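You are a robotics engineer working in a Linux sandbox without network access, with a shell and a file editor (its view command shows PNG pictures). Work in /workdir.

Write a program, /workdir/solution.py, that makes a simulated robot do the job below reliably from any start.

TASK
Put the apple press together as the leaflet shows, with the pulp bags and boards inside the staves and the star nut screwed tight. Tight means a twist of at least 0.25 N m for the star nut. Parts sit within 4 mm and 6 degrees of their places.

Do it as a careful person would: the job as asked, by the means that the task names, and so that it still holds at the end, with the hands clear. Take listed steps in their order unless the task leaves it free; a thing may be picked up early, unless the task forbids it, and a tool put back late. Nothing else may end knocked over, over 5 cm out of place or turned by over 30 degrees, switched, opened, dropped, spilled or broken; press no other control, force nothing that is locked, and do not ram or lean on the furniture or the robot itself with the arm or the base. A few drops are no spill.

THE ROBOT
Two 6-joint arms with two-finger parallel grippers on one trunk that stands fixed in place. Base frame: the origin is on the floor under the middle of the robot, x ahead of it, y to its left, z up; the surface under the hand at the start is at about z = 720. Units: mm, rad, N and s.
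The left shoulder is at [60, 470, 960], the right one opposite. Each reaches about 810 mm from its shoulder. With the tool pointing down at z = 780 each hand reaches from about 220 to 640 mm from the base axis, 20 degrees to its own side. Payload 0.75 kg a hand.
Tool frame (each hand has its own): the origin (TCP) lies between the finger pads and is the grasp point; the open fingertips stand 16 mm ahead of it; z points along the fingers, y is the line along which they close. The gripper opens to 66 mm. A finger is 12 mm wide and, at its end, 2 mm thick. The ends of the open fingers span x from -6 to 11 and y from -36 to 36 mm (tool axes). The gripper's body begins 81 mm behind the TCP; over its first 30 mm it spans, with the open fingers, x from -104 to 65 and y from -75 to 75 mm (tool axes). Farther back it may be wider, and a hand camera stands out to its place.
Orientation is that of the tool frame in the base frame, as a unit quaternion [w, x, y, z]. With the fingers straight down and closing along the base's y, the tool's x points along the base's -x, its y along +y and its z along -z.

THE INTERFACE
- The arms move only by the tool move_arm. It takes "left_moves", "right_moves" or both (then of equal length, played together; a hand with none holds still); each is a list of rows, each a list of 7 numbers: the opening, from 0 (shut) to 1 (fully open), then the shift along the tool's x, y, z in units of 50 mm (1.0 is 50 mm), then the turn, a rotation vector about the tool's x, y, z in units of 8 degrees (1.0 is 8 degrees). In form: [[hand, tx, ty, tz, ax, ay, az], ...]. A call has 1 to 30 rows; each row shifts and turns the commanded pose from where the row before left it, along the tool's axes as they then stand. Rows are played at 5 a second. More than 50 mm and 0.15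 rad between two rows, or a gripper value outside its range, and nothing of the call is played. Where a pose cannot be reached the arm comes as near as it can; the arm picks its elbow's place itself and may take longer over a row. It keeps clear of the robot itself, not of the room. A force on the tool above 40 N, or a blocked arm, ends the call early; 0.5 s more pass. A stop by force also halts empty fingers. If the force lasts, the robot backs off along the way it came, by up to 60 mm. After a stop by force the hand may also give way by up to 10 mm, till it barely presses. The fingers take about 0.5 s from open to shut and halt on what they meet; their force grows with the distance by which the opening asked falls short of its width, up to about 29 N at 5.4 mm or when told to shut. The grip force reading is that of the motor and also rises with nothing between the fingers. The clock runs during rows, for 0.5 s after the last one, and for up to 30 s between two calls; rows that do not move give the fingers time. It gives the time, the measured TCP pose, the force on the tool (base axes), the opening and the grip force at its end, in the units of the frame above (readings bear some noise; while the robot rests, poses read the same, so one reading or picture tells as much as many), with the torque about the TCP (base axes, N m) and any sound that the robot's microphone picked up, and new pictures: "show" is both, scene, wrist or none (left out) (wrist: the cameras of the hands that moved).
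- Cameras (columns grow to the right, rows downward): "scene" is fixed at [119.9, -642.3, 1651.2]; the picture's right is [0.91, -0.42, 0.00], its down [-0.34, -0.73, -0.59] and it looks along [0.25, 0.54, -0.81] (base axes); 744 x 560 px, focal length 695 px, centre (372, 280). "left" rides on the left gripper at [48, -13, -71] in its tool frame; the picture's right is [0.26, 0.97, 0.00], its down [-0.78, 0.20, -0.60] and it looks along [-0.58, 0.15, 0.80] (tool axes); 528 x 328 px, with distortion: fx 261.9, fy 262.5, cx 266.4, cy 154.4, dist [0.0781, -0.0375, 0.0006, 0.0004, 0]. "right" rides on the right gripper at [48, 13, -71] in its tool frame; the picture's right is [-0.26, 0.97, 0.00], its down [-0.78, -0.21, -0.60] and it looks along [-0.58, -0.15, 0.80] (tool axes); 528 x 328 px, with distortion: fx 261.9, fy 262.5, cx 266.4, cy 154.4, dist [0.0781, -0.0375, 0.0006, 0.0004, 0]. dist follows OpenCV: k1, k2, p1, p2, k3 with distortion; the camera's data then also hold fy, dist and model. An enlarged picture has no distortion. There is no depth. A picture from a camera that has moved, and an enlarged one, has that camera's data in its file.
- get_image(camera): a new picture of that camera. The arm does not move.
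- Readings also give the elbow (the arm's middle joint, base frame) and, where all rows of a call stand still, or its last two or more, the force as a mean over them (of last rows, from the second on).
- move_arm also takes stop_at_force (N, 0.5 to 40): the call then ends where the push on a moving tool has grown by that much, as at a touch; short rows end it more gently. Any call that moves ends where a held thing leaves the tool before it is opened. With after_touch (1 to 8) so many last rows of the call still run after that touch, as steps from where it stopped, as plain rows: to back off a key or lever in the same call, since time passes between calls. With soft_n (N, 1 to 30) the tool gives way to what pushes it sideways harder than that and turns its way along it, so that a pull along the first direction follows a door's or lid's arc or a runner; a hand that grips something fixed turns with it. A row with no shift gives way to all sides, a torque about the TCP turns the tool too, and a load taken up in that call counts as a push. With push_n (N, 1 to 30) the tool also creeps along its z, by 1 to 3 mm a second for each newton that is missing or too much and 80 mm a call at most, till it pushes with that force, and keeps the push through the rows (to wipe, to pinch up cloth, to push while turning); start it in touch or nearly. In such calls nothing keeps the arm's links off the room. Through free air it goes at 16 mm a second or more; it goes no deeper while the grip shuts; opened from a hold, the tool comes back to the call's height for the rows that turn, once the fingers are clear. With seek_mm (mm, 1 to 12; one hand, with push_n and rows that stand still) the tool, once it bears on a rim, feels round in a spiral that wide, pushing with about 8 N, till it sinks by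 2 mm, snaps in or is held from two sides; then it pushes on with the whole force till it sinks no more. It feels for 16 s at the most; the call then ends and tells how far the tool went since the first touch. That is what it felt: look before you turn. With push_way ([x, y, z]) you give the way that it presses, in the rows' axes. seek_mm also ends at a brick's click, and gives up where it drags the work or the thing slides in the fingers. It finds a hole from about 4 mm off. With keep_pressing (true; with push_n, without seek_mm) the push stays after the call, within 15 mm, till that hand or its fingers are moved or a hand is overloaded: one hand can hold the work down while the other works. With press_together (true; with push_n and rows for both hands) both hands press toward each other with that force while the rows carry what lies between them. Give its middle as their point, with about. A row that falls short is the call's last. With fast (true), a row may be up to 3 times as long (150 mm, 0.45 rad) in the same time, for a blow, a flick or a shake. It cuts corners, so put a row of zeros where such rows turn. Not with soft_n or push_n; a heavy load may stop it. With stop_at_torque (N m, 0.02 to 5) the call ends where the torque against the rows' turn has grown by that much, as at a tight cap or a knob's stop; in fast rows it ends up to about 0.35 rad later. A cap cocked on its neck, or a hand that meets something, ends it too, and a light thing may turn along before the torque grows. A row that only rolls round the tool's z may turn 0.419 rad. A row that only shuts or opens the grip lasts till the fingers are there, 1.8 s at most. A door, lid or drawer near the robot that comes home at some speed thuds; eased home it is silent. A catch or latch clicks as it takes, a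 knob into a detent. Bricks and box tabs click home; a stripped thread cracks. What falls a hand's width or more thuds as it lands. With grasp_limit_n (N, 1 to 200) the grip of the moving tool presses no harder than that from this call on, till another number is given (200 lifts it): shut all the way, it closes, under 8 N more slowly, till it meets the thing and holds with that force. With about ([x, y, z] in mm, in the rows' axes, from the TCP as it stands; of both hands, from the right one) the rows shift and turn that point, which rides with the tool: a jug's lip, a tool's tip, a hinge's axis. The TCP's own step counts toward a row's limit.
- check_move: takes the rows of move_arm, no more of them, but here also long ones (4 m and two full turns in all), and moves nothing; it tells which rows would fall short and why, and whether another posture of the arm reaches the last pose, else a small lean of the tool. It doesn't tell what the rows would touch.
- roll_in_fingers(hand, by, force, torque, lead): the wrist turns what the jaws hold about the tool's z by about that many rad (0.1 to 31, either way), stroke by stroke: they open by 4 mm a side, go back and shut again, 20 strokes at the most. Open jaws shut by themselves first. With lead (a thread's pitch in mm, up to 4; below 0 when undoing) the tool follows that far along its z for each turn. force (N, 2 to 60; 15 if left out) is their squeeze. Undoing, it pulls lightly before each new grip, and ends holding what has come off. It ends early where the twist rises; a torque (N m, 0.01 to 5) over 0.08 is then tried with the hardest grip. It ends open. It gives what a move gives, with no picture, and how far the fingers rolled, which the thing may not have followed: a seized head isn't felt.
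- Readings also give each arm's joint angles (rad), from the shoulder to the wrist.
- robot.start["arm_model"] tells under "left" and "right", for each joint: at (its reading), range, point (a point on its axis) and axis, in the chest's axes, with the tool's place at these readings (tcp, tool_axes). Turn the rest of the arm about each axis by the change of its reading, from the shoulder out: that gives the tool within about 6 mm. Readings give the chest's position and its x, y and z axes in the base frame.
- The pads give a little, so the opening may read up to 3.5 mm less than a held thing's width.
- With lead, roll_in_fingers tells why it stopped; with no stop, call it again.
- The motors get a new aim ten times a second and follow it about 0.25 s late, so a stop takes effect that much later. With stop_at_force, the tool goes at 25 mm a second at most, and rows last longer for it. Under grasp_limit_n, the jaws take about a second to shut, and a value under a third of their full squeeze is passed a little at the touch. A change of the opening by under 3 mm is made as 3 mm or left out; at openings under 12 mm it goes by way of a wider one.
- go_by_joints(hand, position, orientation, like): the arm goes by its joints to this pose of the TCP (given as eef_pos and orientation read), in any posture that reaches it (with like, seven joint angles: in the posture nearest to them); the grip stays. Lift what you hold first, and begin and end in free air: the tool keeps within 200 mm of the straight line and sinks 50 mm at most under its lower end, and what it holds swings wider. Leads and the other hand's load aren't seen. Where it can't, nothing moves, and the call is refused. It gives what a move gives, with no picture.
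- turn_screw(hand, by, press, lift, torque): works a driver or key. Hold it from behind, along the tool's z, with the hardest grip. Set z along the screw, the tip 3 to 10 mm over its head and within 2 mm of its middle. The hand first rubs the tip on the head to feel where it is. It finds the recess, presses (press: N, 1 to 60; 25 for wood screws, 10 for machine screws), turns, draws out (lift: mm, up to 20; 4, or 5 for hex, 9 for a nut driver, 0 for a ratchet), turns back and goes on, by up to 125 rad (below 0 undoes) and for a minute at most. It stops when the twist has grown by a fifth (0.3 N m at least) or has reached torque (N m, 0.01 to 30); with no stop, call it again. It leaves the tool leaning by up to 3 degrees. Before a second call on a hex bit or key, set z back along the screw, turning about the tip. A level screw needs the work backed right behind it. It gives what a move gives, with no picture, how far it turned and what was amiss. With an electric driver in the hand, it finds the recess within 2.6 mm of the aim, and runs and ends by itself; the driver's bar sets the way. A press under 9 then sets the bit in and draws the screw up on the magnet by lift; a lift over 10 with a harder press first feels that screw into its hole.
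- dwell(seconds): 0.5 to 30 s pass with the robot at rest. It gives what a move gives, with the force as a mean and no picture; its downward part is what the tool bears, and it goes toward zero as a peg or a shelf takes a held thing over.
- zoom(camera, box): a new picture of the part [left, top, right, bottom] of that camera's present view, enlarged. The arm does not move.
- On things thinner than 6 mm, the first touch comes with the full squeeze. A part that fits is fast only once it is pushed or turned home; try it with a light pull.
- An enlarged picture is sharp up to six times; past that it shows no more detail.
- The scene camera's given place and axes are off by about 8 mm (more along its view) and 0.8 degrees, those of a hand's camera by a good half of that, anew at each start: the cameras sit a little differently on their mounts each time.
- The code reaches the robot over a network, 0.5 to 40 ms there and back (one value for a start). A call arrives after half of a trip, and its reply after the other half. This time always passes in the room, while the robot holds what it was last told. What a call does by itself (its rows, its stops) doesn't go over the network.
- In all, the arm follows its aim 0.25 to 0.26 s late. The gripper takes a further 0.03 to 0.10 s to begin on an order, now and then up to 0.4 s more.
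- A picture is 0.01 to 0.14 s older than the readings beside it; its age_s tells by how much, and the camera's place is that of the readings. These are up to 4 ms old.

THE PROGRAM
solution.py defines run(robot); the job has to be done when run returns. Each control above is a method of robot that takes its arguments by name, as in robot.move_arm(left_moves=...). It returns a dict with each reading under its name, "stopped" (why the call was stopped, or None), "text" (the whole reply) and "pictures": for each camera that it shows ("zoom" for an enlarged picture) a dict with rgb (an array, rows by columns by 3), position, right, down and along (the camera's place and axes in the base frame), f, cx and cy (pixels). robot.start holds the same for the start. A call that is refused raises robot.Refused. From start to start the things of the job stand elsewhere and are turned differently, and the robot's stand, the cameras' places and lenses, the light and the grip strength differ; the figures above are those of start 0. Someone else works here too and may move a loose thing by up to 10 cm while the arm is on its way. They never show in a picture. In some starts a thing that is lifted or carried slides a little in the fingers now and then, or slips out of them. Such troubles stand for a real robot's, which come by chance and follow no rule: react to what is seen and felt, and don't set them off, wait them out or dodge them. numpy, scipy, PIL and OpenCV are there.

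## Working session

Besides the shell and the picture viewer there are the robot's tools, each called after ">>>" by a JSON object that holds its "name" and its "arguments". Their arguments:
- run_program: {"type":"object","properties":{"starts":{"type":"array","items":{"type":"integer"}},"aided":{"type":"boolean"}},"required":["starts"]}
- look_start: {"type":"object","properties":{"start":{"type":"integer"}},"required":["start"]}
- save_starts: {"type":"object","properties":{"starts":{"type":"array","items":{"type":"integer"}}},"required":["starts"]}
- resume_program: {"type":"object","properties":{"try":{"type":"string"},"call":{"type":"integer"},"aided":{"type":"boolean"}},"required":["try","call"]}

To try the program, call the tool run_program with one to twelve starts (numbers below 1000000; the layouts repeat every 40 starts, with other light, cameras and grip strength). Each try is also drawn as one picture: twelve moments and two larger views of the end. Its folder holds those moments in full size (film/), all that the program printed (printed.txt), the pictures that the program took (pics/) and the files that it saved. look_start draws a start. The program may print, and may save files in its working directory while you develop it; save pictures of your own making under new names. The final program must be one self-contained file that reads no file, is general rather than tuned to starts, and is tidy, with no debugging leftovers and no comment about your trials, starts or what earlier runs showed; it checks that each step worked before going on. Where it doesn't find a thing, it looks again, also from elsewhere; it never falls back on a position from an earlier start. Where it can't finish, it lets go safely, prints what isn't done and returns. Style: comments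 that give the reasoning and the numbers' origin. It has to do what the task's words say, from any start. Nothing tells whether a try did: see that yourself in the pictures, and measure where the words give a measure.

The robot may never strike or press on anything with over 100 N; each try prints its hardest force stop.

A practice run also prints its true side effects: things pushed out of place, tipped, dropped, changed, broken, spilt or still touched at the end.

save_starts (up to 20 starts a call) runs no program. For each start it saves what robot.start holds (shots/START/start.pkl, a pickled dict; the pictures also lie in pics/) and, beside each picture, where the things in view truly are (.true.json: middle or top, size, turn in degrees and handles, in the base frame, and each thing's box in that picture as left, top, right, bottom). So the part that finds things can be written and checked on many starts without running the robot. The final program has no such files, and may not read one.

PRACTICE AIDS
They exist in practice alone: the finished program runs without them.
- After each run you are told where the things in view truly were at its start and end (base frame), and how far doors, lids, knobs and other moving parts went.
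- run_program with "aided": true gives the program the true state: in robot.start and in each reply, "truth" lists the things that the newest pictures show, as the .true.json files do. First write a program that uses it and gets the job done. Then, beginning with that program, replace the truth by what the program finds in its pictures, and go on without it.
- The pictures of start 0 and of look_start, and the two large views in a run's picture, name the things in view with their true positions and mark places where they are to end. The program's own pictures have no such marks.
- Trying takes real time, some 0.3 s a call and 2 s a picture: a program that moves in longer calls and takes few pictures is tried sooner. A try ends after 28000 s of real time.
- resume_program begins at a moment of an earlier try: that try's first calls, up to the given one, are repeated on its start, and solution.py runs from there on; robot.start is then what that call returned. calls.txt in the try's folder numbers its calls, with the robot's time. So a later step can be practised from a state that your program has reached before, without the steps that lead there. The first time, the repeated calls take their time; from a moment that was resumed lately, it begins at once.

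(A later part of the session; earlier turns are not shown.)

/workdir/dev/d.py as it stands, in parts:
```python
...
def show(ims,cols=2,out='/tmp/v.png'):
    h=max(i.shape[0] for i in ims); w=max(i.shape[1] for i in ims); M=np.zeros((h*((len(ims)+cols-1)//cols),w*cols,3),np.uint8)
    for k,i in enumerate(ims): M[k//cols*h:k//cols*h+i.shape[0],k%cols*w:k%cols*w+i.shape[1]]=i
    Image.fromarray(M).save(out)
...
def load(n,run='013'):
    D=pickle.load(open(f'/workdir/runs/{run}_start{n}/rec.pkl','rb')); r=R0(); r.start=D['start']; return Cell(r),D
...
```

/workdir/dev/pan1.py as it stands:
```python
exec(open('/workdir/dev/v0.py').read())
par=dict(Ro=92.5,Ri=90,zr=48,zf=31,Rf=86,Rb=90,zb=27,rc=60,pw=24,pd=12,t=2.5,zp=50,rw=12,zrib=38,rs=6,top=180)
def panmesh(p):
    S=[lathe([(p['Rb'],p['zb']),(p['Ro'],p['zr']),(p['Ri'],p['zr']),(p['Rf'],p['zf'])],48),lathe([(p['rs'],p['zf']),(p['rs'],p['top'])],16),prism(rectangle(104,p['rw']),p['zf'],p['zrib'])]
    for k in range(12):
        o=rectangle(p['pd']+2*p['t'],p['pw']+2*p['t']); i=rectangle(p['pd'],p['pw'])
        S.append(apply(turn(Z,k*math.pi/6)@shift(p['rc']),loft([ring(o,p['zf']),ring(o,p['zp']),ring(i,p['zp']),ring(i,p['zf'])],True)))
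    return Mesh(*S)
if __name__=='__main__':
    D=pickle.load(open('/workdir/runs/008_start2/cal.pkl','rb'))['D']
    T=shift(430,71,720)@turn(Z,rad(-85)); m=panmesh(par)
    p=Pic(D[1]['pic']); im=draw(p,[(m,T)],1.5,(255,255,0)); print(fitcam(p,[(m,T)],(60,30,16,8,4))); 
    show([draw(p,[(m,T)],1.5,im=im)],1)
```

```bash
cd /workdir; cat src/p50_arm.py src/p60_cell.py src/p65_search.py
```

```text
# -------------------------------------------------------------------- arms

COUNT = 2 * math.pi / 4096      # the joints' readings come in these steps
# How far the links may truly stand from the readings: for good (rad), by their weight (rad per N m),
# changing as the arm moves (rad), and all together (mm).  These make up the "some millimetres and
# 2 to 6 degrees" of the robot's description.
OFFSET_DOUBT = np.radians([1.2, 1.0, 1.0, 3.0, 2.2, 3.0])
SAG_DOUBT = np.radians([0, 0.03, 0.04, 0.35, 0.25, 0])
PLAY_DOUBT = np.array([0.7, 0.8, 0.9, 1.5, 1.5, 1.5]) * 1e-3
BASE_DOUBT = np.array([3.5, 3.5, 3.0])
# How far a joint stops short of its command (rad), measured by moving each way in free air: friction,
# the friction that comes with the load (per N m), and the give under the load (per N m).
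FRICTION = np.array([2.0, 4.0, 8.0, 4.0, 4.0, 2.0]) * 1e-3
LOAD_FRICTION = np.array([0, 1.25, 0, 0, 0, 0]) * 1e-3
DROOP = np.array([0, 2.5, 1.8, 9.0, 9.0, 0]) * 1e-3
ROW_MM, ROW_RAD = 50.0, rad(8)      # the units of a row


class Interrupted(Exception):
    """A move was ended early by the robot."""


def read_joints(reply, name):
    return np.round(np.delete(reply[name + "_joint angles"], 2) / COUNT) * COUNT


def eased(length):
    """Fractions of a way of `length` full rows, one for each row, starting and ending slowly."""
    n = 1
    while True:
        k = np.arange(n)
        steps = np.minimum(1, np.minimum((k + 1) / 2.5, (n - k) / 3.5))
        if steps.sum() >= length:
            return np.cumsum(steps) / steps.sum()
        n += 1


class Arm:
    """One arm: where it truly is, and how to bring it to a true pose in spite of its soft joints."""

    def __init__(self, robot, belief, name):
        self.robot, self.belief, self.name = robot, belief, name
        self.sign = 1 if name == "right" else -1
        self.errors = np.zeros(27)          # offset, sag, play and rounding of each joint; shift of the whole arm
        self.doubt = np.r_[OFFSET_DOUBT, SAG_DOUBT, PLAY_DOUBT, [0.3 * COUNT] * 6, BASE_DOUBT]
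        self.block = belief.join(self, self.doubt)
        self.reading = self.aim = self.goal = read_joints(robot.start, name)
        self.width, self.opening = robot.start[name + "_width"], FULL_OPENING
        self.reply, self.load, self.cached = robot.start, None, None
        self.way = np.zeros(6)              # -1 to 1: which way each joint last went
        self.trim = np.zeros((2, 6))        # what the lag was lately seen to be beyond the above, each way
        self.camera = Camera(belief, name, robot.start["pictures"][name], self)

    # Where it is.

    def correct(self, d):
        self.errors = self.errors + d
        self.cached = None

    def bend(self, q):
        """True joint angles less their readings, near the posture q."""
        offset, sag, play = self.errors[:18].reshape(3, 6)
        return offset + sag * weight_torques(self.sign, q) + play

    def frames_at(self, q):
        return [shift(*self.errors[24:]) @ F for F in link_frames(self.sign, q)]

    def tool_at(self, q):
        return shift(*self.errors[24:]) @ forward(self.sign, q)

    def joints_for(self, T):
        return inverse(self.sign, shift(*-self.errors[24:]) @ T)

    def state(self):
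        if self.cached is None:
            q = self.reading + self.bend(self.reading) + self.errors[18:24]
            self.cached = q, self.tool_at(q)
        return self.cached

    @property
    def q(self):
        return self.state()[0]

    @property
    def tool(self):
        return self.state()[1]

    def twist(self):
        """How the tool's motion about the base origin depends on the errors."""
        J = joint_twists(self.sign, self.q)
        A = np.zeros((6, len(self.belief.P)))
        A[:, self.block] = np.hstack([J, J * weight_torques(self.sign, self.reading), J, J, np.eye(6, 3)])
        return A

    def arrive(self, reading):
        """Take new joint readings; what was learnt of play and rounding fades with the way gone."""
        travel = np.abs(reading - self.reading)
        keep = np.r_[np.ones(12), np.exp(-(travel + 0.1 * travel.sum()) / 0.5), [travel.sum() < 1e-9] * 6, 1, 1, 1]
        self.belief.fade(self.block, keep, self.doubt)
        self.errors = self.errors * keep
        self.reading, self.cached = reading, None

    def solids(self, q=None, opening=None):
        return arm_solids(self.frames_at(self.q if q is None else q), self.width if opening is None else opening)

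    # How it is moved.

    def lag(self, q, way):
        load = weight_torques(self.sign, q)
        usual = way * (FRICTION + LOAD_FRICTION * np.abs(load)) - DROOP * load
        return usual + self.trim[0] * (1 - way) / 2 + self.trim[1] * (1 + way) / 2

    def take(self, reply):
        self.reply, self.width = reply, reply[self.name + "_width"]
        self.arrive(read_joints(reply, self.name))

    def anchor(self):
        """Rows count from the commanded pose, which no reading tells; go_by_joints sets it outright."""
        self.way = np.zeros(6)
        self.aim = self.reading + self.lag(self.reading, self.way)
        T = forward(self.sign, self.aim)
        x, y, z, w = Rotation.from_matrix(T[:3, :3]).as_quat().tolist()
        self.take(self.robot.go_by_joints(hand=self.name, position=T[:3, 3].tolist(), orientation=[w, x, y, z],
                                          like=np.insert(self.aim, 2, 0).tolist()))
        self.goal = self.reading

    def rows_to(self, aim):
        """Rows that take the command to these joint angles."""
        A, B = forward(self.sign, self.aim), forward(self.sign, aim)
        mm, deg = apart(A, B)
        n = max(1, math.ceil(mm / 49), math.ceil(deg / 8.4))
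        rows = []
        for B in forward(self.sign, np.linspace(self.aim, aim, n + 1)[1:]):
            step = inv(A) @ B
            rows.append([self.opening / FULL_OPENING, *(step[:3, 3] / ROW_MM).tolist(),
                         *(rotvec(step) / ROW_RAD).tolist()])
            A = B
        self.aim = aim
        return rows

    def rows_through(self, path):
        """Rows for true joint angles, one set a row; each command leads by the joint's expected lag."""
        rows = []
        for q in path:
            goal = q - self.bend(q)
            self.way = np.clip(self.way + (goal - self.goal) / 1e-3, -1, 1)
            self.goal = goal
            rows += self.rows_to(goal + self.lag(goal, self.way))
        return rows

    def send(self, rows, **options):
        for k in range(0, len(rows), 30):
            self.take(self.robot.move_arm(**{self.name + "_moves": rows[k:k + 30]}, **options))
            if self.reply["stopped"]:
                why = self.reply["stopped"]
                self.anchor()
                raise Interrupted(why)

    def follow(self, path, free=True, **options):
        """Go through true joint angles.  In free air, what is left of the lag is remembered for next time."""
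        before = self.reading
        self.send(self.rows_through(path), **options)
        if free:
            miss = np.clip(self.goal - self.reading, -0.012, 0.012)
            gone = np.abs(self.goal - before) > 4e-3
            for side, way in zip(self.trim, (-1, 1)):
                side += miss * gone * np.where(self.way * way > 0, 0.6, 0.15)

    def leg(self, q0, q1, speed=1.0):
        """Joint angles, a row apart, straight from q0 to q1."""
        frames = forward(self.sign, np.linspace(q0, q1, 7))
        steps = np.array([apart(a, b) for a, b in zip(frames, frames[1:])]).max(0) * 6
        length = max(steps[0] / 44, steps[1] / 7.8, np.abs(q1 - q0).max() / 0.16)
        return list(q0 + eased(length / speed)[:, None] * (q1 - q0))

    def line(self, A, B, speed=1.0):
        """Joint angles, a row apart, that take the tool straight from pose A to pose B."""
        mm, deg = apart(A, B)
        d = difference(B, A)
        return list(self.joints_for(np.array([nudged(A, d * s) for s in eased(max(mm / 44, deg / 7.8) / speed)])))

    def settle(self, T, within=0.7, tries=4):
        """Nudge the joints, in free air, till the tool is at T."""
        for _ in range(tries):
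            mm, deg = apart(T, self.tool)
            if mm < within and deg < 0.5 * within:
                break
            miss = self.joints_for(T) - self.q
            wanted = np.abs(miss) > 0.55 * COUNT
            way = np.where(wanted, np.sign(miss), self.way)
            # A joint that has to turn back is first taken across the dead band of its friction, not quite all of it.
            across = 0.8 * (self.lag(self.reading, way) - self.lag(self.reading, self.way))
            self.way, self.goal = way, self.reading + miss * wanted
            self.send(self.rows_to(self.aim + miss * wanted + across))
        self.keep_lag()

    def keep_lag(self):
        """Make the lag that the joints have now the one expected, so that the next move starts without a jerk."""
        self.goal = self.reading
        extra = self.aim - self.reading - self.lag(self.reading, self.way)
        self.trim += extra * np.array([self.way < 0.5, self.way > -0.5])

    def set_opening(self, mm, **options):
        self.opening = min(mm, FULL_OPENING)
        self.send(self.rows_to(self.aim), **options)


# ------------------------------------------------------------ the work cell

class Stuck(Exception):
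    """A step could not be done; the text says which."""


TABLE_TOP = Solid(box(-400, 1400, -1200, 1200, TABLE - 100, TABLE))
STAND = Solid(box(-400, 150, -620, 620, 0, 835))            # what the arms are bolted to
# Till the things are found, all the room that they and the leaflet could fill is kept out of.
UNEXPLORED = [Solid(box(200, 1400, -800, 800, TABLE, TABLE + SPINDLE_TOP + 15)),
              Solid(box(580, 1400, -500, 500, TABLE, TABLE + 330))]
HOME = np.array([0.0, -0.65, 2.1, 0.0, 1.45, 0.0])           # drawn in over the stand, out of the other arm's way


def reachable(q, margin=0.0):
    return ((q > Q_LOW + margin) & (q < Q_HIGH - margin)).all(-1)


def effort(q0, q1):
    """About the seconds that a move between two postures takes."""
    return (np.abs(q1 - q0) * [2.5, 2.5, 2.0, 1.3, 1.3, 1.3]).max(-1)


class Cell:
    """The robot and what it believes to be around it: looking, and moving without touching anything."""

    def __init__(self, robot):
        self.robot, self.belief = robot, Belief()
        self.arms = [Arm(robot, self.belief, name) for name in ("left", "right")]
        self.scene = Camera(self.belief, "scene", robot.start["pictures"]["scene"])
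        self.things, self.unexplored = [], UNEXPLORED
        self.random = np.random.default_rng(0)

    def other(self, arm):
        return self.arms[arm is self.arms[0]]

    def add(self, kind, T, doubt):
        self.things.append(Thing(self.belief, kind, T, doubt))
        return self.things[-1]

    def all_of(self, kind):
        return [t for t in self.things if t.kind is kind]

    # Moving.

    def obstacles(self, arm, but=(), other_arm=True):
        """All that this arm and its load must not touch."""
        pairs = [(s, np.eye(4)) for s in [TABLE_TOP, STAND] + self.unexplored]
        for thing in self.things:
            if thing not in but and (thing.holder is None or (other_arm and thing.holder is not arm)):
                pairs += thing.solids()
        return Placed(pairs + (self.other(arm).solids() if other_arm else []))

    def moving(self, arm, q):
        solids = arm.solids(q)
        return Placed(solids + (arm.load.solids(solids[-5][1] @ arm.load.local) if arm.load else []))

    def route(self, arm, q0, q1, margin=18.0):
        """Postures that lead from q0 to q1 by straight, free legs: the quickest of some detours, or None."""
        obstacles = self.obstacles(arm)
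        gaps = [self.moving(arm, q).gap(obstacles, margin) for q in (q0, q1)]

        def free(a, b):
            n = int(effort(a, b) / 0.07) + 1
            for k in sorted(range(1, n + 1), key=lambda k: -(k & -k)):       # coarse to fine
                q = a + (b - a) * k / n
                # Where an end lies closer to something than the margin, the way may too, near that end.
                need = min([margin] + [g - 1.5 + 25 * effort(q, end) for g, end in zip(gaps, (q0, q1))])
                if self.moving(arm, q).gap(obstacles, margin) < need:
                    return False
            return True

        lift = np.array([0, -1, 0, 0, 0, 0])
        ways = [[]] + [[(q0 + q1) / 2 + h * lift] for h in (0.1, 0.2, 0.35, 0.5)]
        ways += [[q0 + h * lift, q1 + h * lift] for h in (0.1, 0.2, 0.35, 0.55)]
        ways += [[q0 + (q1 - q0) * s + self.random.normal(size=6) * [0.3, 0.25, 0.3, 0.4, 0.4, 0.4] + 0.2 * lift
                  for s in shares] for shares in [(0.5,), (0.1, 0.9)] * 40]
        ways = [[q0] + way + [q1] for way in ways if all(reachable(q) for q in way)]
        for way in sorted(ways, key=lambda w: sum(effort(a, b) + 0.5 for a, b in zip(w, w[1:]))):
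            if all(free(a, b) for a, b in zip(way, way[1:])):
                return way
        return None

    def path_to(self, arm, q, start=None):
        """Rows' worth of postures to q; the other arm draws back first if it is in the way."""
        start = arm.q if start is None else start
        way, other = self.route(arm, start, q), self.other(arm)
        if way is None and other.load is None and effort(other.q, HOME) > 0.2:
            self.go(other, HOME)
            way = self.route(arm, start, q)
        way = way or self.route(arm, start, q, 8.0)
        if way is None:
            raise Stuck(f"the {arm.name} arm finds no free way")
        return [p for a, b in zip(way, way[1:]) for p in arm.leg(a, b, 0.8 if arm.load else 1.0)]

    def go(self, arm, q):
        arm.follow(self.path_to(arm, q))

    # Looking.

    def robot_solids(self):
        solids = self.arms[0].solids() + self.arms[1].solids() + [(STAND, np.eye(4))]
        return solids + [(LIMBS[0], a.frames_at(a.q)[0]) for a in self.arms]

    def bodies(self, but=()):
        return [(t.kind.mesh, t.T) for t in self.things if t not in but]

    def picture(self, camera, points=None, border=12.0):
        """A new picture, enlarged (six times at most) to these points and `border` mm round them."""
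        low, high = np.zeros(2), camera.size.astype(float)
        if points is not None:
            seen = apply(inv(camera.T), points)
            seen = seen[seen[:, 2] > 20]
            if len(seen):
                uv = seen[:, :2] / seen[:, 2:] * camera.f + camera.centre
                pad = border * camera.f / np.median(seen[:, 2])
                low, high = np.clip(uv.min(0) - pad, 0, high), np.clip(uv.max(0) + pad, 0, high)
        size = camera.size * np.clip(((high - low) / camera.size).max(), 1 / 6, 1)
        corner = np.clip((low + high - size) / 2, 0, camera.size - size)
        reply = self.robot.zoom(camera=camera.name, box=np.round(np.r_[corner, corner + size]).astype(int).tolist())
        return Picture(camera, reply["pictures"]["zoom"], self.robot_solids())

    def fit(self, thing, pictures):
        return Fit(thing, pictures, self.bodies(but=[thing]))

    def in_sight(self, T, camera, points, bodies):
        """The share of the points that this camera would see from pose T."""
        view = inv(T)
        seen = apply(view, points)
        uv = seen[:, :2] / np.maximum(seen[:, 2:], 1) * camera.f + camera.centre
        inside = (seen[:, 2] > 40) & ((uv > 12) & (uv < camera.size - 12)).all(1)
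        return np.mean(inside & ~hidden(seen, [(body, view @ at) for body, at in bodies]))

    def viewpoint(self, arm, points, distance, elevation=(35, 88), cost=None, share=0.8, but=(), avoid=None):
        """A free posture whose camera sees the points from within these distances (mm) and elevations (deg)."""
        n, camera = 1500, arm.camera
        azimuth, up = self.random.uniform(-math.pi, math.pi, n), np.radians(self.random.uniform(*elevation, n))
        along = -np.c_[np.cos(up) * np.cos(azimuth), np.cos(up) * np.sin(azimuth), np.sin(up)]
        right = np.cross(along, self.random.normal(size=(n, 3)))
        right /= np.linalg.norm(right, axis=1, keepdims=True)
        T = np.tile(np.eye(4), (n, 1, 1))
        T[:, :3, :3] = np.stack([right, np.cross(along, right), along], 2)
        T[:, :3, 3] = np.mean(points, 0) - along * self.random.uniform(*distance, (n, 1))
        # The fingers stand in the picture's lower part, so the points are put above its middle.
        T = T @ turn(X, rad(-6 if arm.width > 50 else -21))
        q = arm.joints_for(T @ inv(camera.mount))
        T, q = T[reachable(q, 0.1)], q[reachable(q, 0.1)]
        costs = effort(arm.q, q) + (cost(T, q) if cost else 0)
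        obstacles = self.obstacles(arm)
        bodies = self.bodies(but) + self.other(arm).solids()
        for k in np.argsort(costs)[:150]:
            solids = self.moving(arm, q[k])
            if (solids.gap(obstacles, 25) >= 25 and (avoid is None or solids.gap(avoid, 25) >= 25)
                    and self.in_sight(T[k], camera, points, bodies + solids.pairs[:2]) >= share):
                return q[k]
        return None


# --------------------------------------------------------------- searching

def unhidden(picture, points, bodies=()):
    """Which points (base axes) a picture shows, not behind the robot or these bodies."""
    view = inv(picture.T)
    seen = apply(view, points)
    shown = picture.shows(seen)
    shown[shown] = ~hidden(seen[shown], [(b, view @ T) for b, T in picture.robot_solids + list(bodies)])
    return shown


def sketch(picture, mesh, T):
    """A few points of a mesh's edges as a picture would show them, relative to the mesh's middle."""
    C = inv(picture.T) @ T
    index, outer = mesh.edges_from(inv(C)[:3, 3])
    points, outward = apply(C, mesh.points[index]), mesh.outward[index] @ C[:3, :3].T
    uv = picture.pixels(points)
    along = picture.pixels(points + 0.1 * mesh.tangents[index] @ C[:3, :3].T) - uv
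    weights = np.cumsum(np.linalg.norm(along, axis=1) * mesh.lengths[index] * np.where(outer, 1.0, 0.5))
    count = int(30 + mesh.radius / 2)
    some = np.searchsorted(weights, (np.arange(count) + 0.5) / count * weights[-1])
    middle = picture.pixels(apply(C, mesh.middle))
    return (uv[some] - middle, direction_bins(along[some, ::-1] * [-1, 1]),
            picture.pixels(points[some] - 3 * outward[some]) - middle,
            picture.pixels((points + 5 * outward)[some[outer[some]]]) - middle)


def search(kind, pictures, region, level, count, rests=None):
    """The likeliest poses of a thing that lies at about this level in (x from, to, y from, to), best first.

    Wherever the pictures show its colour, its edges are laid over them in every way that it can lie.
    """
    mesh, found = kind.mesh, []
    step = max(4.0, mesh.radius / 25)
    grid = np.stack(np.meshgrid(np.arange(*region[:2], step), np.arange(*region[2:], step)), -1).reshape(-1, 2)
    for rest, period in rests or kind.rests:
        places = np.c_[grid, np.full(len(grid), level + apply(rest, mesh.middle)[2])]
        shown = np.array([unhidden(p, places) for p in pictures])
        pixels = np.array([p.pixels(apply(inv(p.T), places)) for p in pictures], np.float32)
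        px_per_mm = [p.f / np.linalg.norm(places[s] - p.T[:3, 3], axis=1).mean() if s.any() else 1
                     for p, s in zip(pictures, shown)]
        coloured = np.array([cv2.blur(p.colour_map(kind.colour), (int(1.6 * mesh.radius * k) + 1,) * 2)[p.whole(uv)]
                             for p, uv, k in zip(pictures, pixels, px_per_mm)]) > 0.12
        worth = np.flatnonzero((coloured & shown).sum(0) > 0.65 * shown.sum(0))
        turns = math.ceil(period * mesh.radius / (1.9 * step))
        ways = [turn(Z, period * k / turns) @ rest for k in range(turns)]
        # Within a tile the thing looks the same but for a shift.
        tiles = np.unique(grid[worth] // (20 * step), axis=0, return_inverse=True)[1].ravel()
        for tile in np.unique(tiles):
            here = worth[tiles == tile]
            merit, views = np.zeros((turns, len(here))), np.full(len(here), 0.6)
            centre = shift(*grid[here].mean(0), level)
            for v in np.argsort(-shown[:, here].mean(1) * np.minimum(px_per_mm, 1.2))[:5]:
                if shown[v, here].any():
                    p, at, seen = pictures[v], pixels[v, here][:, None], shown[v, here]
                    edges = p.edge_maps(min((2, 4, 7), key=lambda b: abs(b - 0.75 * step * px_per_mm[v])))
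                    colour = p.colour_map(kind.colour)
                    views += seen
                    for k, way in enumerate(ways):
                        uv, bins, within, without = sketch(p, mesh, centre @ way)
                        merit[k] += seen * (edges[(bins, *p.whole(at + uv))].mean(1)
                                            + 0.4 * colour[p.whole(at + within)].mean(1)
                                            - 0.15 * colour[p.whole(at + without)].mean(1))
            merit /= views
            for i in np.argsort(-merit.max(0))[:6]:
                found.append((merit[:, i].max(), shift(*grid[here[i]], level) @ ways[merit[:, i].argmax()], id(rest)))
    kept = []
    for merit, T, rest in sorted(found, key=lambda f: -f[0]):
        if len(kept) < count and all(r != rest or apart(T @ shift(*mesh.middle), K @ shift(*mesh.middle))[0]
                                     > 0.3 * mesh.radius for K, r in kept):
            kept.append((T, rest))
    return [T for T, _ in kept]
```

```bash
cd /workdir; cat dev/d.py dev/mock.py dev/t_survey.py dev/build.py
```

```text
import glob,pickle,time,sys
for f in sorted(glob.glob('/workdir/src/p*.py')): exec(compile(open(f).read(),f,'exec'))
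from PIL import Image
np.set_printoptions(precision=2,suppress=True,linewidth=200)
def show(ims,cols=2,out='/tmp/v.png'):
    h=max(i.shape[0] for i in ims); w=max(i.shape[1] for i in ims); M=np.zeros((h*((len(ims)+cols-1)//cols),w*cols,3),np.uint8)
    for k,i in enumerate(ims): M[k//cols*h:k//cols*h+i.shape[0],k%cols*w:k%cols*w+i.shape[1]]=i
    Image.fromarray(M).save(out)
def draw(p,items,scale=1,col=(0,255,0),im=None,occl=True):
    if im is None: im=cv2.resize(p.rgb,None,fx=scale,fy=scale,interpolation=cv2.INTER_AREA if scale<1 else cv2.INTER_CUBIC)
    for k,(m,T) in enumerate(items):
        for u in Outline(p,m,T,(items[:k]+items[k+1:]+p.robot_solids) if occl else []).uv:
            cv2.circle(im,tuple(int(round(x*16)) for x in (u+.5)*scale-.5),10,col,-1,cv2.LINE_AA,4)
    return im
def label(im,t): cv2.putText(im,str(t),(4,16),0,.5,(0,0,0),3); cv2.putText(im,str(t),(4,16),0,.5,(255,255,255),1); return im
class R0: pass
def load(n,run='013'):
    D=pickle.load(open(f'/workdir/runs/{run}_start{n}/rec.pkl','rb')); r=R0(); r.start=D['start']; return Cell(r),D
def goto(c,d):
    for a,q,w in zip(c.arms,d['q'],d['w']): a.arrive(q); a.width=w
    return Picture(dict(scene=c.scene,left=c.arms[0].camera,right=c.arms[1].camera)[d['cam']],d['data'],c.robot_solids())
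def truepan(D): tp=[t for t in D['truth'] if 'pan' in t['name']][0]; return shift(*tp['centre'][:2],720)@turn(Z,rad(tp['yaw']))@shift(0,11)
STARTS=[0,1,2,4,6,7,13,15,17]
def truerack(D):
    S=[t for t in D['truth'] if 'stave' in t['name']]; c=np.array([t['centre'][:2] for t in S]); return shift(*(c.min(0)+c.max(0))/2,729)@turn(Z,rad(S[0]['yaw']+90))
def calibrated(n):
    c,D=load(n); P=truepan(D); K=truerack(D)
    pan=c.add(PAN,P,spread((.4,.4,.3),(.03,.03,.4))); rack=c.add(RACK,K,spread((1,1,.3),(.03,.03,.5)))
    for it in range(2):
        pics=[]
        for d in D['rec']:
            p=goto(c,d); p.tag=d['tag']
            for th in (pan,rack)[:it+1]:
                f=c.fit(th,[p])
                if f.score>0.4 and f.amount>40: f.accept()
            pics.append(p.freeze())
        if it==0:
            for o in c.arms+[a.camera for a in c.arms]+[c.scene]: c.belief.restart(o.block,np.diag(o.doubt**2))
            pan.put(P,spread((.4,.4,.3),(.03,.03,.4)))
    for p in pics: p.maps={}
    return c,D,pics
# offline stand-in for the robot: kinematics with lag and offsets, flat-shaded pictures, things stick to shut fingers
import pickle,json,time
COL=dict(red=(165,25,35),oak=(175,120,55),cream=(215,205,160),walnut=(105,65,38),grey=(130,132,138),black=(42,42,48),white=(240,240,240),yellow=(170,160,40),wood=(195,150,95))
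class Refused(Exception): pass
class Mock:
    Refused=Refused
    def __init__(s,n,layout=None,seed=0,err=1.0):
        s.start=pickle.load(open(f'/workdir/shots/{n}/start.pkl','rb')); s.rng=np.random.default_rng(seed); s.t=0; s.calls=0; s.A={}; s.hits=[]
        s.tr=json.load(open(f'/workdir/shots/{n}/pics/000_scene.true.json'))['things']; s.start['truth']=s.tr
        for k in('left','right'):
            q=read_joints(s.start,k); sg=1 if k=='right' else -1
            s.A[k]=dict(sg=sg,q=q,cmd=forward(sg,q),w=66.,off=s.rng.normal(size=6)*OFFSET_DOUBT*.7*err,held=None,
                mount=moved(inv(forward(sg,q))@camera_pose(s.start['pictures'][k]),s.rng.normal(size=6)*spread(3,.4)*err))
        s.scene=moved(camera_pose(s.start['pictures']['scene']),s.rng.normal(size=6)*spread(6,.6)*err)
        s.things=[[k,T.copy()] for k,T in (layout or [])]
    def tool(s,k): a=s.A[k]; return forward(a['sg'],a['q']+a['off'])
    def reply(s,**kw):
        s.calls+=1; r=dict(stopped=None,text='',t=s.t,pictures={},truth=s.tr)
        for k,a in s.A.items():
            r[k+'_joint angles']=np.insert(np.round(a['q']/COUNT)*COUNT,2,0).round(3).tolist(); r[k+'_width']=a['w']; r[k+'_wrist_force']=[0,0,0]; r[k+'_wrist_torque']=[0,0,0]; r[k+'_finger_force']=0
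        r.update(kw); return r
    def servo(s,k):
        a=s.A[k]; qc=inverse(a['sg'],a['cmd'])
        if apart(forward(a['sg'],qc),a['cmd'])[0]>1: print('MOCK unreachable',k)
        g=weight_torques(a['sg'],qc); f=(FRICTION+LOAD_FRICTION*abs(g))*1.1; mid=qc+DROOP*g*1.1; a['q']=np.clip(a['q'],mid-f,mid+f)
        if a['held']: a['held'][0][1]=s.tool(k)@a['held'][1]
    def go_by_joints(s,hand,position,orientation,like=None):
        w,x,y,z=orientation; s.A[hand]['cmd']=pose(position,Rotation.from_quat([x,y,z,w]).as_matrix()); s.servo(hand); s.t+=1.5; return s.reply()
    def jaws(s,k,w):
        a=s.A[k]; T=s.tool(k)
        if a['held'] and w>a['w']+0.5: a['held']=None
        if w<a['w'] and not a['held']:
            for th in s.things:
                if th[0].name in('pan','rack','leaflet','mat','cloth'): continue
                ys=np.arange(-a['w']/2,a['w']/2,0.25); P=apply(inv(th[1])@T,np.c_[0*ys+3,ys,0*ys+11]); ins=np.zeros(len(ys),bool)
                for so in th[0].solids: ins|=((P@so.normals.T-(so.normals*so.quads[:,0]).sum(1))<0).all(1)
                if ins.any() and np.ptp(ys[ins])>w:
                    for b in s.A.values():
                        if b['held'] and b['held'][0] is th: b['held']=None
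                    th[1]=T@shift(y=-(ys[ins].min()+ys[ins].max())/2)@inv(T)@th[1]; a['held']=(th,inv(T)@th[1]); a['w']=np.ptp(ys[ins])-1; break
        if not a['held']: a['w']=w
    def move_arm(s,left_moves=None,right_moves=None,**kw):
        for k,rows in(('left',left_moves),('right',right_moves)):
            if rows is None: continue
            assert 1<=len(rows)<=30; json.dumps(rows); a=s.A[k]
            for r in rows:
                r=np.array(r); assert 0<=r[0]<=1 and np.linalg.norm(r[1:4])<=1.0001 and np.linalg.norm(r[4:])*rad(8)<=0.15,r
                a['cmd']=a['cmd']@pose(r[1:4]*50,rot(r[4:]*rad(8))); s.servo(k); s.jaws(k,r[0]*66); s.t+=.2
        s.t+=.5; return s.reply()
    def dwell(s,seconds): s.t+=seconds; return s.reply()
    def get_image(s,camera): return s.reply()
    def zoom(s,camera,box):
        json.dumps(box); p=s.start['pictures'][camera]; H,W=p['rgb'].shape[:2]; z=W/(box[2]-box[0]); f=p['f']*z; c=np.array([(p['cx']-box[0])*z,(p['cy']-box[1])*z])
        V=inv(s.scene if camera=='scene' else s.tool(camera)@s.A[camera]['mount']); S=2
        B=[(k.mesh,T,COL[k.colour]) for k,T in s.things]+[(so,T,(25,25,28)) for a in s.A.values() for so,T in arm_solids(link_frames(a['sg'],a['q']+a['off']),a['w']) if so is not CAMERA_HOUSING]
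        zb=np.zeros((H*S,W*S),np.float32); im=np.zeros((H*S,W*S,3),np.uint8)+np.uint8([140,170,195]); L=unit([.3,.5,.8])
        for m,T,col in B:
            C=V@T; Q=apply(C,m.quads); N=m.normals@C[:3,:3].T; d=(N*Q[:,0]).sum(1); sh=.62+.38*(m.normals@T[:3,:3].T@L); U=(Q[...,:2]/np.maximum(Q[...,2:],1)*f+c)*S-.5
            lo=np.maximum(U.min(1),0).astype(int); hi=np.minimum(U.max(1)+1,[W*S,H*S]).astype(int)
            for i in np.flatnonzero((d<0)&(Q[...,2].min(1)>3)&(hi>lo).all(1)):
                (x0,y0),(x1,y1)=lo[i],hi[i]; k=np.zeros((y1-y0,x1-x0),np.uint8); cv2.fillConvexPoly(k,np.round((U[i]-lo[i])*16).astype(np.int32),1,8,4)
                iz=(N[i,0]*(((np.arange(x0,x1)+.5)/S-c[0])/f)[None]+N[i,1]*(((np.arange(y0,y1)+.5)/S-c[1])/f)[:,None]+N[i,2])/d[i]
                k=(k>0)&(iz>zb[y0:y1,x0:x1]); zb[y0:y1,x0:x1][k]=iz[k]; im[y0:y1,x0:x1][k]=np.array(col)*sh[i]
        im=(cv2.resize(im,(W,H),interpolation=cv2.INTER_AREA)+s.rng.normal(size=(H,W,3))*1.5).clip(0,255).astype(np.uint8)
        return s.reply(pictures=dict(zoom=dict(rgb=im,f=f,cx=c[0],cy=c[1])))
import pickle,time,traceback
def run(robot):
    t0=time.time(); cell=Cell(robot); REC=[]; LAG=[]
    def shot(cam,tag,pts=None):
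        p=cell.picture(cam,pts)
        REC.append(dict(tag=tag,cam=cam.name,data=dict(rgb=p.rgb,f=p.given_f,cx=p.centre[0]+.5,cy=p.centre[1]+.5),q=[a.reading for a in cell.arms],w=[a.width for a in cell.arms])); return p
    truth=robot.start['truth']
    try:
        for a in cell.arms: a.anchor()
        for a in sorted(cell.arms,key=lambda a:abs(a.tool[1,3])): cell.go(a,HOME)
        r=robot.get_image(camera='scene'); truth=r['truth']
        tp=[t for t in truth if 'pan' in t['name']][0]; P=shift(*tp['centre'][:2],720)@turn(Z,rad(tp['yaw']))@shift(0,11)
        shot(cell.scene,'scene'); shot(cell.scene,'scenez',np.array([[x,y,z] for x in(250,680) for y in(-550,500) for z in(720,850)]))
        rim=apply(P,np.r_[ring(circle(92,8),46),[[0,0,180]]]); shot(cell.scene,'scenepan',rim)
        for a in cell.arms:
            s=-a.sign; done=[]
            q=cell.viewpoint(a,np.array([[420,s*30,760]]),(380,430),(62,88)); cell.go(a,q); shot(a.camera,'first'); done.append(q)
            for k in range(5):
                q=cell.viewpoint(a,rim,(240,360),(35,85),lambda T,q:-2.5*np.min([np.linalg.norm((q-d)*[2,2,2,1,1.5,0.7],axis=1) for d in done],0).clip(0,1.5),0.75)
                if q is None: print('no view'); continue
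                cell.go(a,q); shot(a.camera,'pan',rim); done.append(q); LAG.append(a.goal-a.reading)
            for x,y in ((380,200),(560,260),(520,430),(340,400)):
                q=cell.viewpoint(a,np.array([[x,s*y,740]]),(320,380),(62,88))
                if q is None: print('no view'); continue
                cell.go(a,q); shot(a.camera,'side')
            cell.go(a,HOME)
    except Exception: traceback.print_exc()
    pickle.dump(dict(start=robot.start,truth=truth,rec=REC),open('rec.pkl','wb')); print((np.std(LAG,0)*1e3).round(1),'real',time.time()-t0,time.process_time())
import sys,glob
src=''.join(open(f).read() for f in sorted(glob.glob('/workdir/src/p*.py')))
for t in sys.argv[1:]: src+='\n\n'+open(t).read()
open('/workdir/solution.py','w').write(src); compile(src,'solution.py','exec'); print(src.count('\n'),'lines')
```

```bash
cd /workdir; ls runs | head -60; ls pics | head; ls runs/009_start0 | head; python - <<'E'
import pickle
D=pickle.load(open('/workdir/runs/009_start0/cal.pkl','rb'))
print(type(D), D.keys() if isinstance(D,dict) else len(D))
E
cat dev/cal9.py
```

```text
002_start0
003_start1
004_start1
005_start1
006_start7
007_start2
008_start15
008_start2
009_start0
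010_start0
011_start3
011_start4
012_start0
012_start1
013_start0
013_start1
013_start13
013_start15
013_start17
013_start2
013_start4
013_start6
013_start7
013_start9
cal.pkl
calls.txt
film
film.png
pics
printed.txt
solution.py
<class 'dict'> dict_keys(['D', 'truth', 'start'])
exec(open('/workdir/dev/kin1.py').read().rsplit("\nif __name__",1)[0])
exec(open('/workdir/dev/pan1.py').read().rsplit("\nif __name__",1)[0])
par=dict(Ro=92.5,Ri=92.0,zr=45.8,zf=30,Rf=85.7,Rb=88.2,zb=24,rc=62,pw=22.8,pd=10.6,t=3.6,zp=48.5,rw=12.1,zrib=36.2,rs=6.1,top=180)
def qq(r,side): c=2*np.pi/4096; return np.round(q6(r,side)/c)*c
MOUNT={s:pose(*(lambda a:(a[0],a[1]))((lambda n:n['camtool'](s))((lambda n:(exec(open('/workdir/dev/lib0.py').read(),n),n)[1])({})))) for s in('left','right')}
def camera(side,q,x): return chain(side,q+x[:6])[2]@MOUNT[side]@pose(x[6:9],rot(x[9:12]))
if __name__=='__main__':
  m=panmesh(par); P=shift(453,-40,720)@turn(Z,rad(-90))
  D=pickle.load(open('/workdir/runs/009_start0/cal.pkl','rb'))['D']; CAL={}
  for side in ['left','right']:
    S=[]
    for d in D:
        if d['side']==side and d['what']=='pan':
            p=Pic(d['pic']); coarse(p,[(m,P)],100); fitcam(p,[(m,P)],(12,8)); coarse(p,[(m,P)],20); sc=fitcam(p,[(m,P)],(8,5,3)); S.append((qq(d['read'],side),p.T,sc))
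    print([round(s[2],2) for s in S])
    def resid(x):
        out=[]
        for q,T,_ in S:
            E=inv(P)@T@inv(camera(side,q,x))@P@shift(z=50); out.append(np.r_[E[:3,3]-[0,0,50],rotvec(E)*57.3])
        return np.array(out)
    pr=np.r_[[0.02,0.02,0.02,0.06,0.04,0.06],[4]*3,[0.01]*3]
    r=least_squares(lambda x:np.r_[(resid(x*pr)/[0.5,0.5,0.5,0.15,0.15,0.15]).ravel(),x],np.zeros(12),loss='cauchy'); x=r.x*pr
    print(np.degrees(x[:6]),x[6:9],np.degrees(x[9:]),np.abs(resid(x)).mean(0)); CAL[side]=x
  pickle.dump(CAL,open('/workdir/dev/cal9.pkl','wb'))
```

```bash
cd /workdir; ls runs/009_start0/pics | head -5; ls runs/002_start0 runs/002_start0/pics runs/003_start1/pics | head -60; python - <<'E'
exec(open('/workdir/dev/d.py').read())
D=pickle.load(open('/workdir/runs/009_start0/cal.pkl','rb'))['D']
print([(i,d['what']) for i,d in enumerate(D) if i==0 or D[i-1]['what']!=d['what']])
show([D[i]['pic']['rgb'] for i in (1,12,19,36,43,50,57,64,92)],3)
E
```

```text
000_left.json
000_left.png
000_right.json
000_right.png
000_scene.json
runs/002_start0:
calls.txt
film
film.png
pics
printed.txt
solution.py
z0.png
z1.png
z2.png
z3.png
z4.png
z5.png
z6.png

runs/002_start0/pics:
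000_left.json
000_left.png
000_right.json
000_right.png
000_scene.json
000_scene.png
001_zoom.json
001_zoom.png
002_zoom.json
002_zoom.png
003_zoom.json
003_zoom.png
004_zoom.json
004_zoom.png
005_zoom.json
005_zoom.png
006_zoom.json
006_zoom.png
007_zoom.json
007_zoom.png

runs/003_start1/pics:
000_left.json
000_left.png
000_right.json
000_right.png
000_scene.json
000_scene.png
001_zoom.json
001_zoom.png
002_zoom.json
002_zoom.png
003_zoom.json
003_zoom.png
004_zoom.json
004_zoom.png
005_zoom.json
005_zoom.png
006_zoom.json
006_zoom.png
007_zoom.json
007_zoom.png
008_zoom.json
008_zoom.png
[(0, 'all'), (1, 'pan'), (11, 'hoop'), (18, 'rack'), (25, 'pan'), (35, 'block'), (42, 'washer'), (49, 'nut'), (56, 'bag'), (63, 'board'), (70, 'fingers'), (90, 'hand')]
```

View /tmp/v.png

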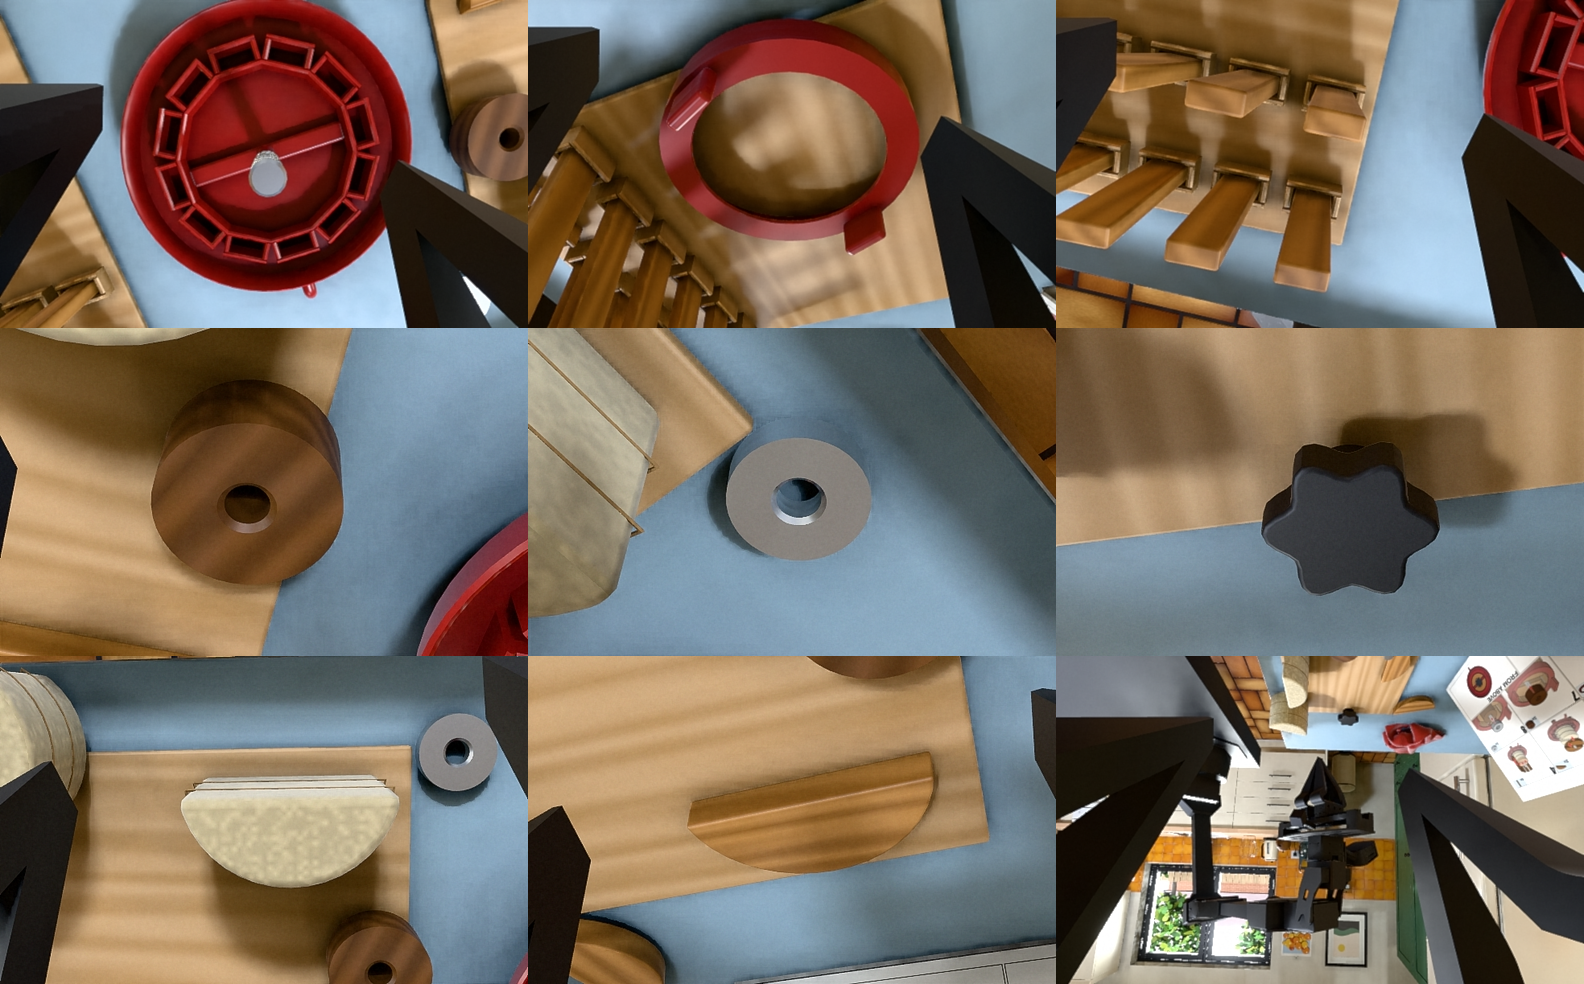

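```bash
cd /workdir; python - <<'E'
exec(open('/workdir/dev/d.py').read())
show([np.array(Image.open(f'/workdir/runs/002_start0/z{i}.png').convert('RGB')) for i in range(6)],3,'/tmp/w.png')
E
```

```text
(no output)
```

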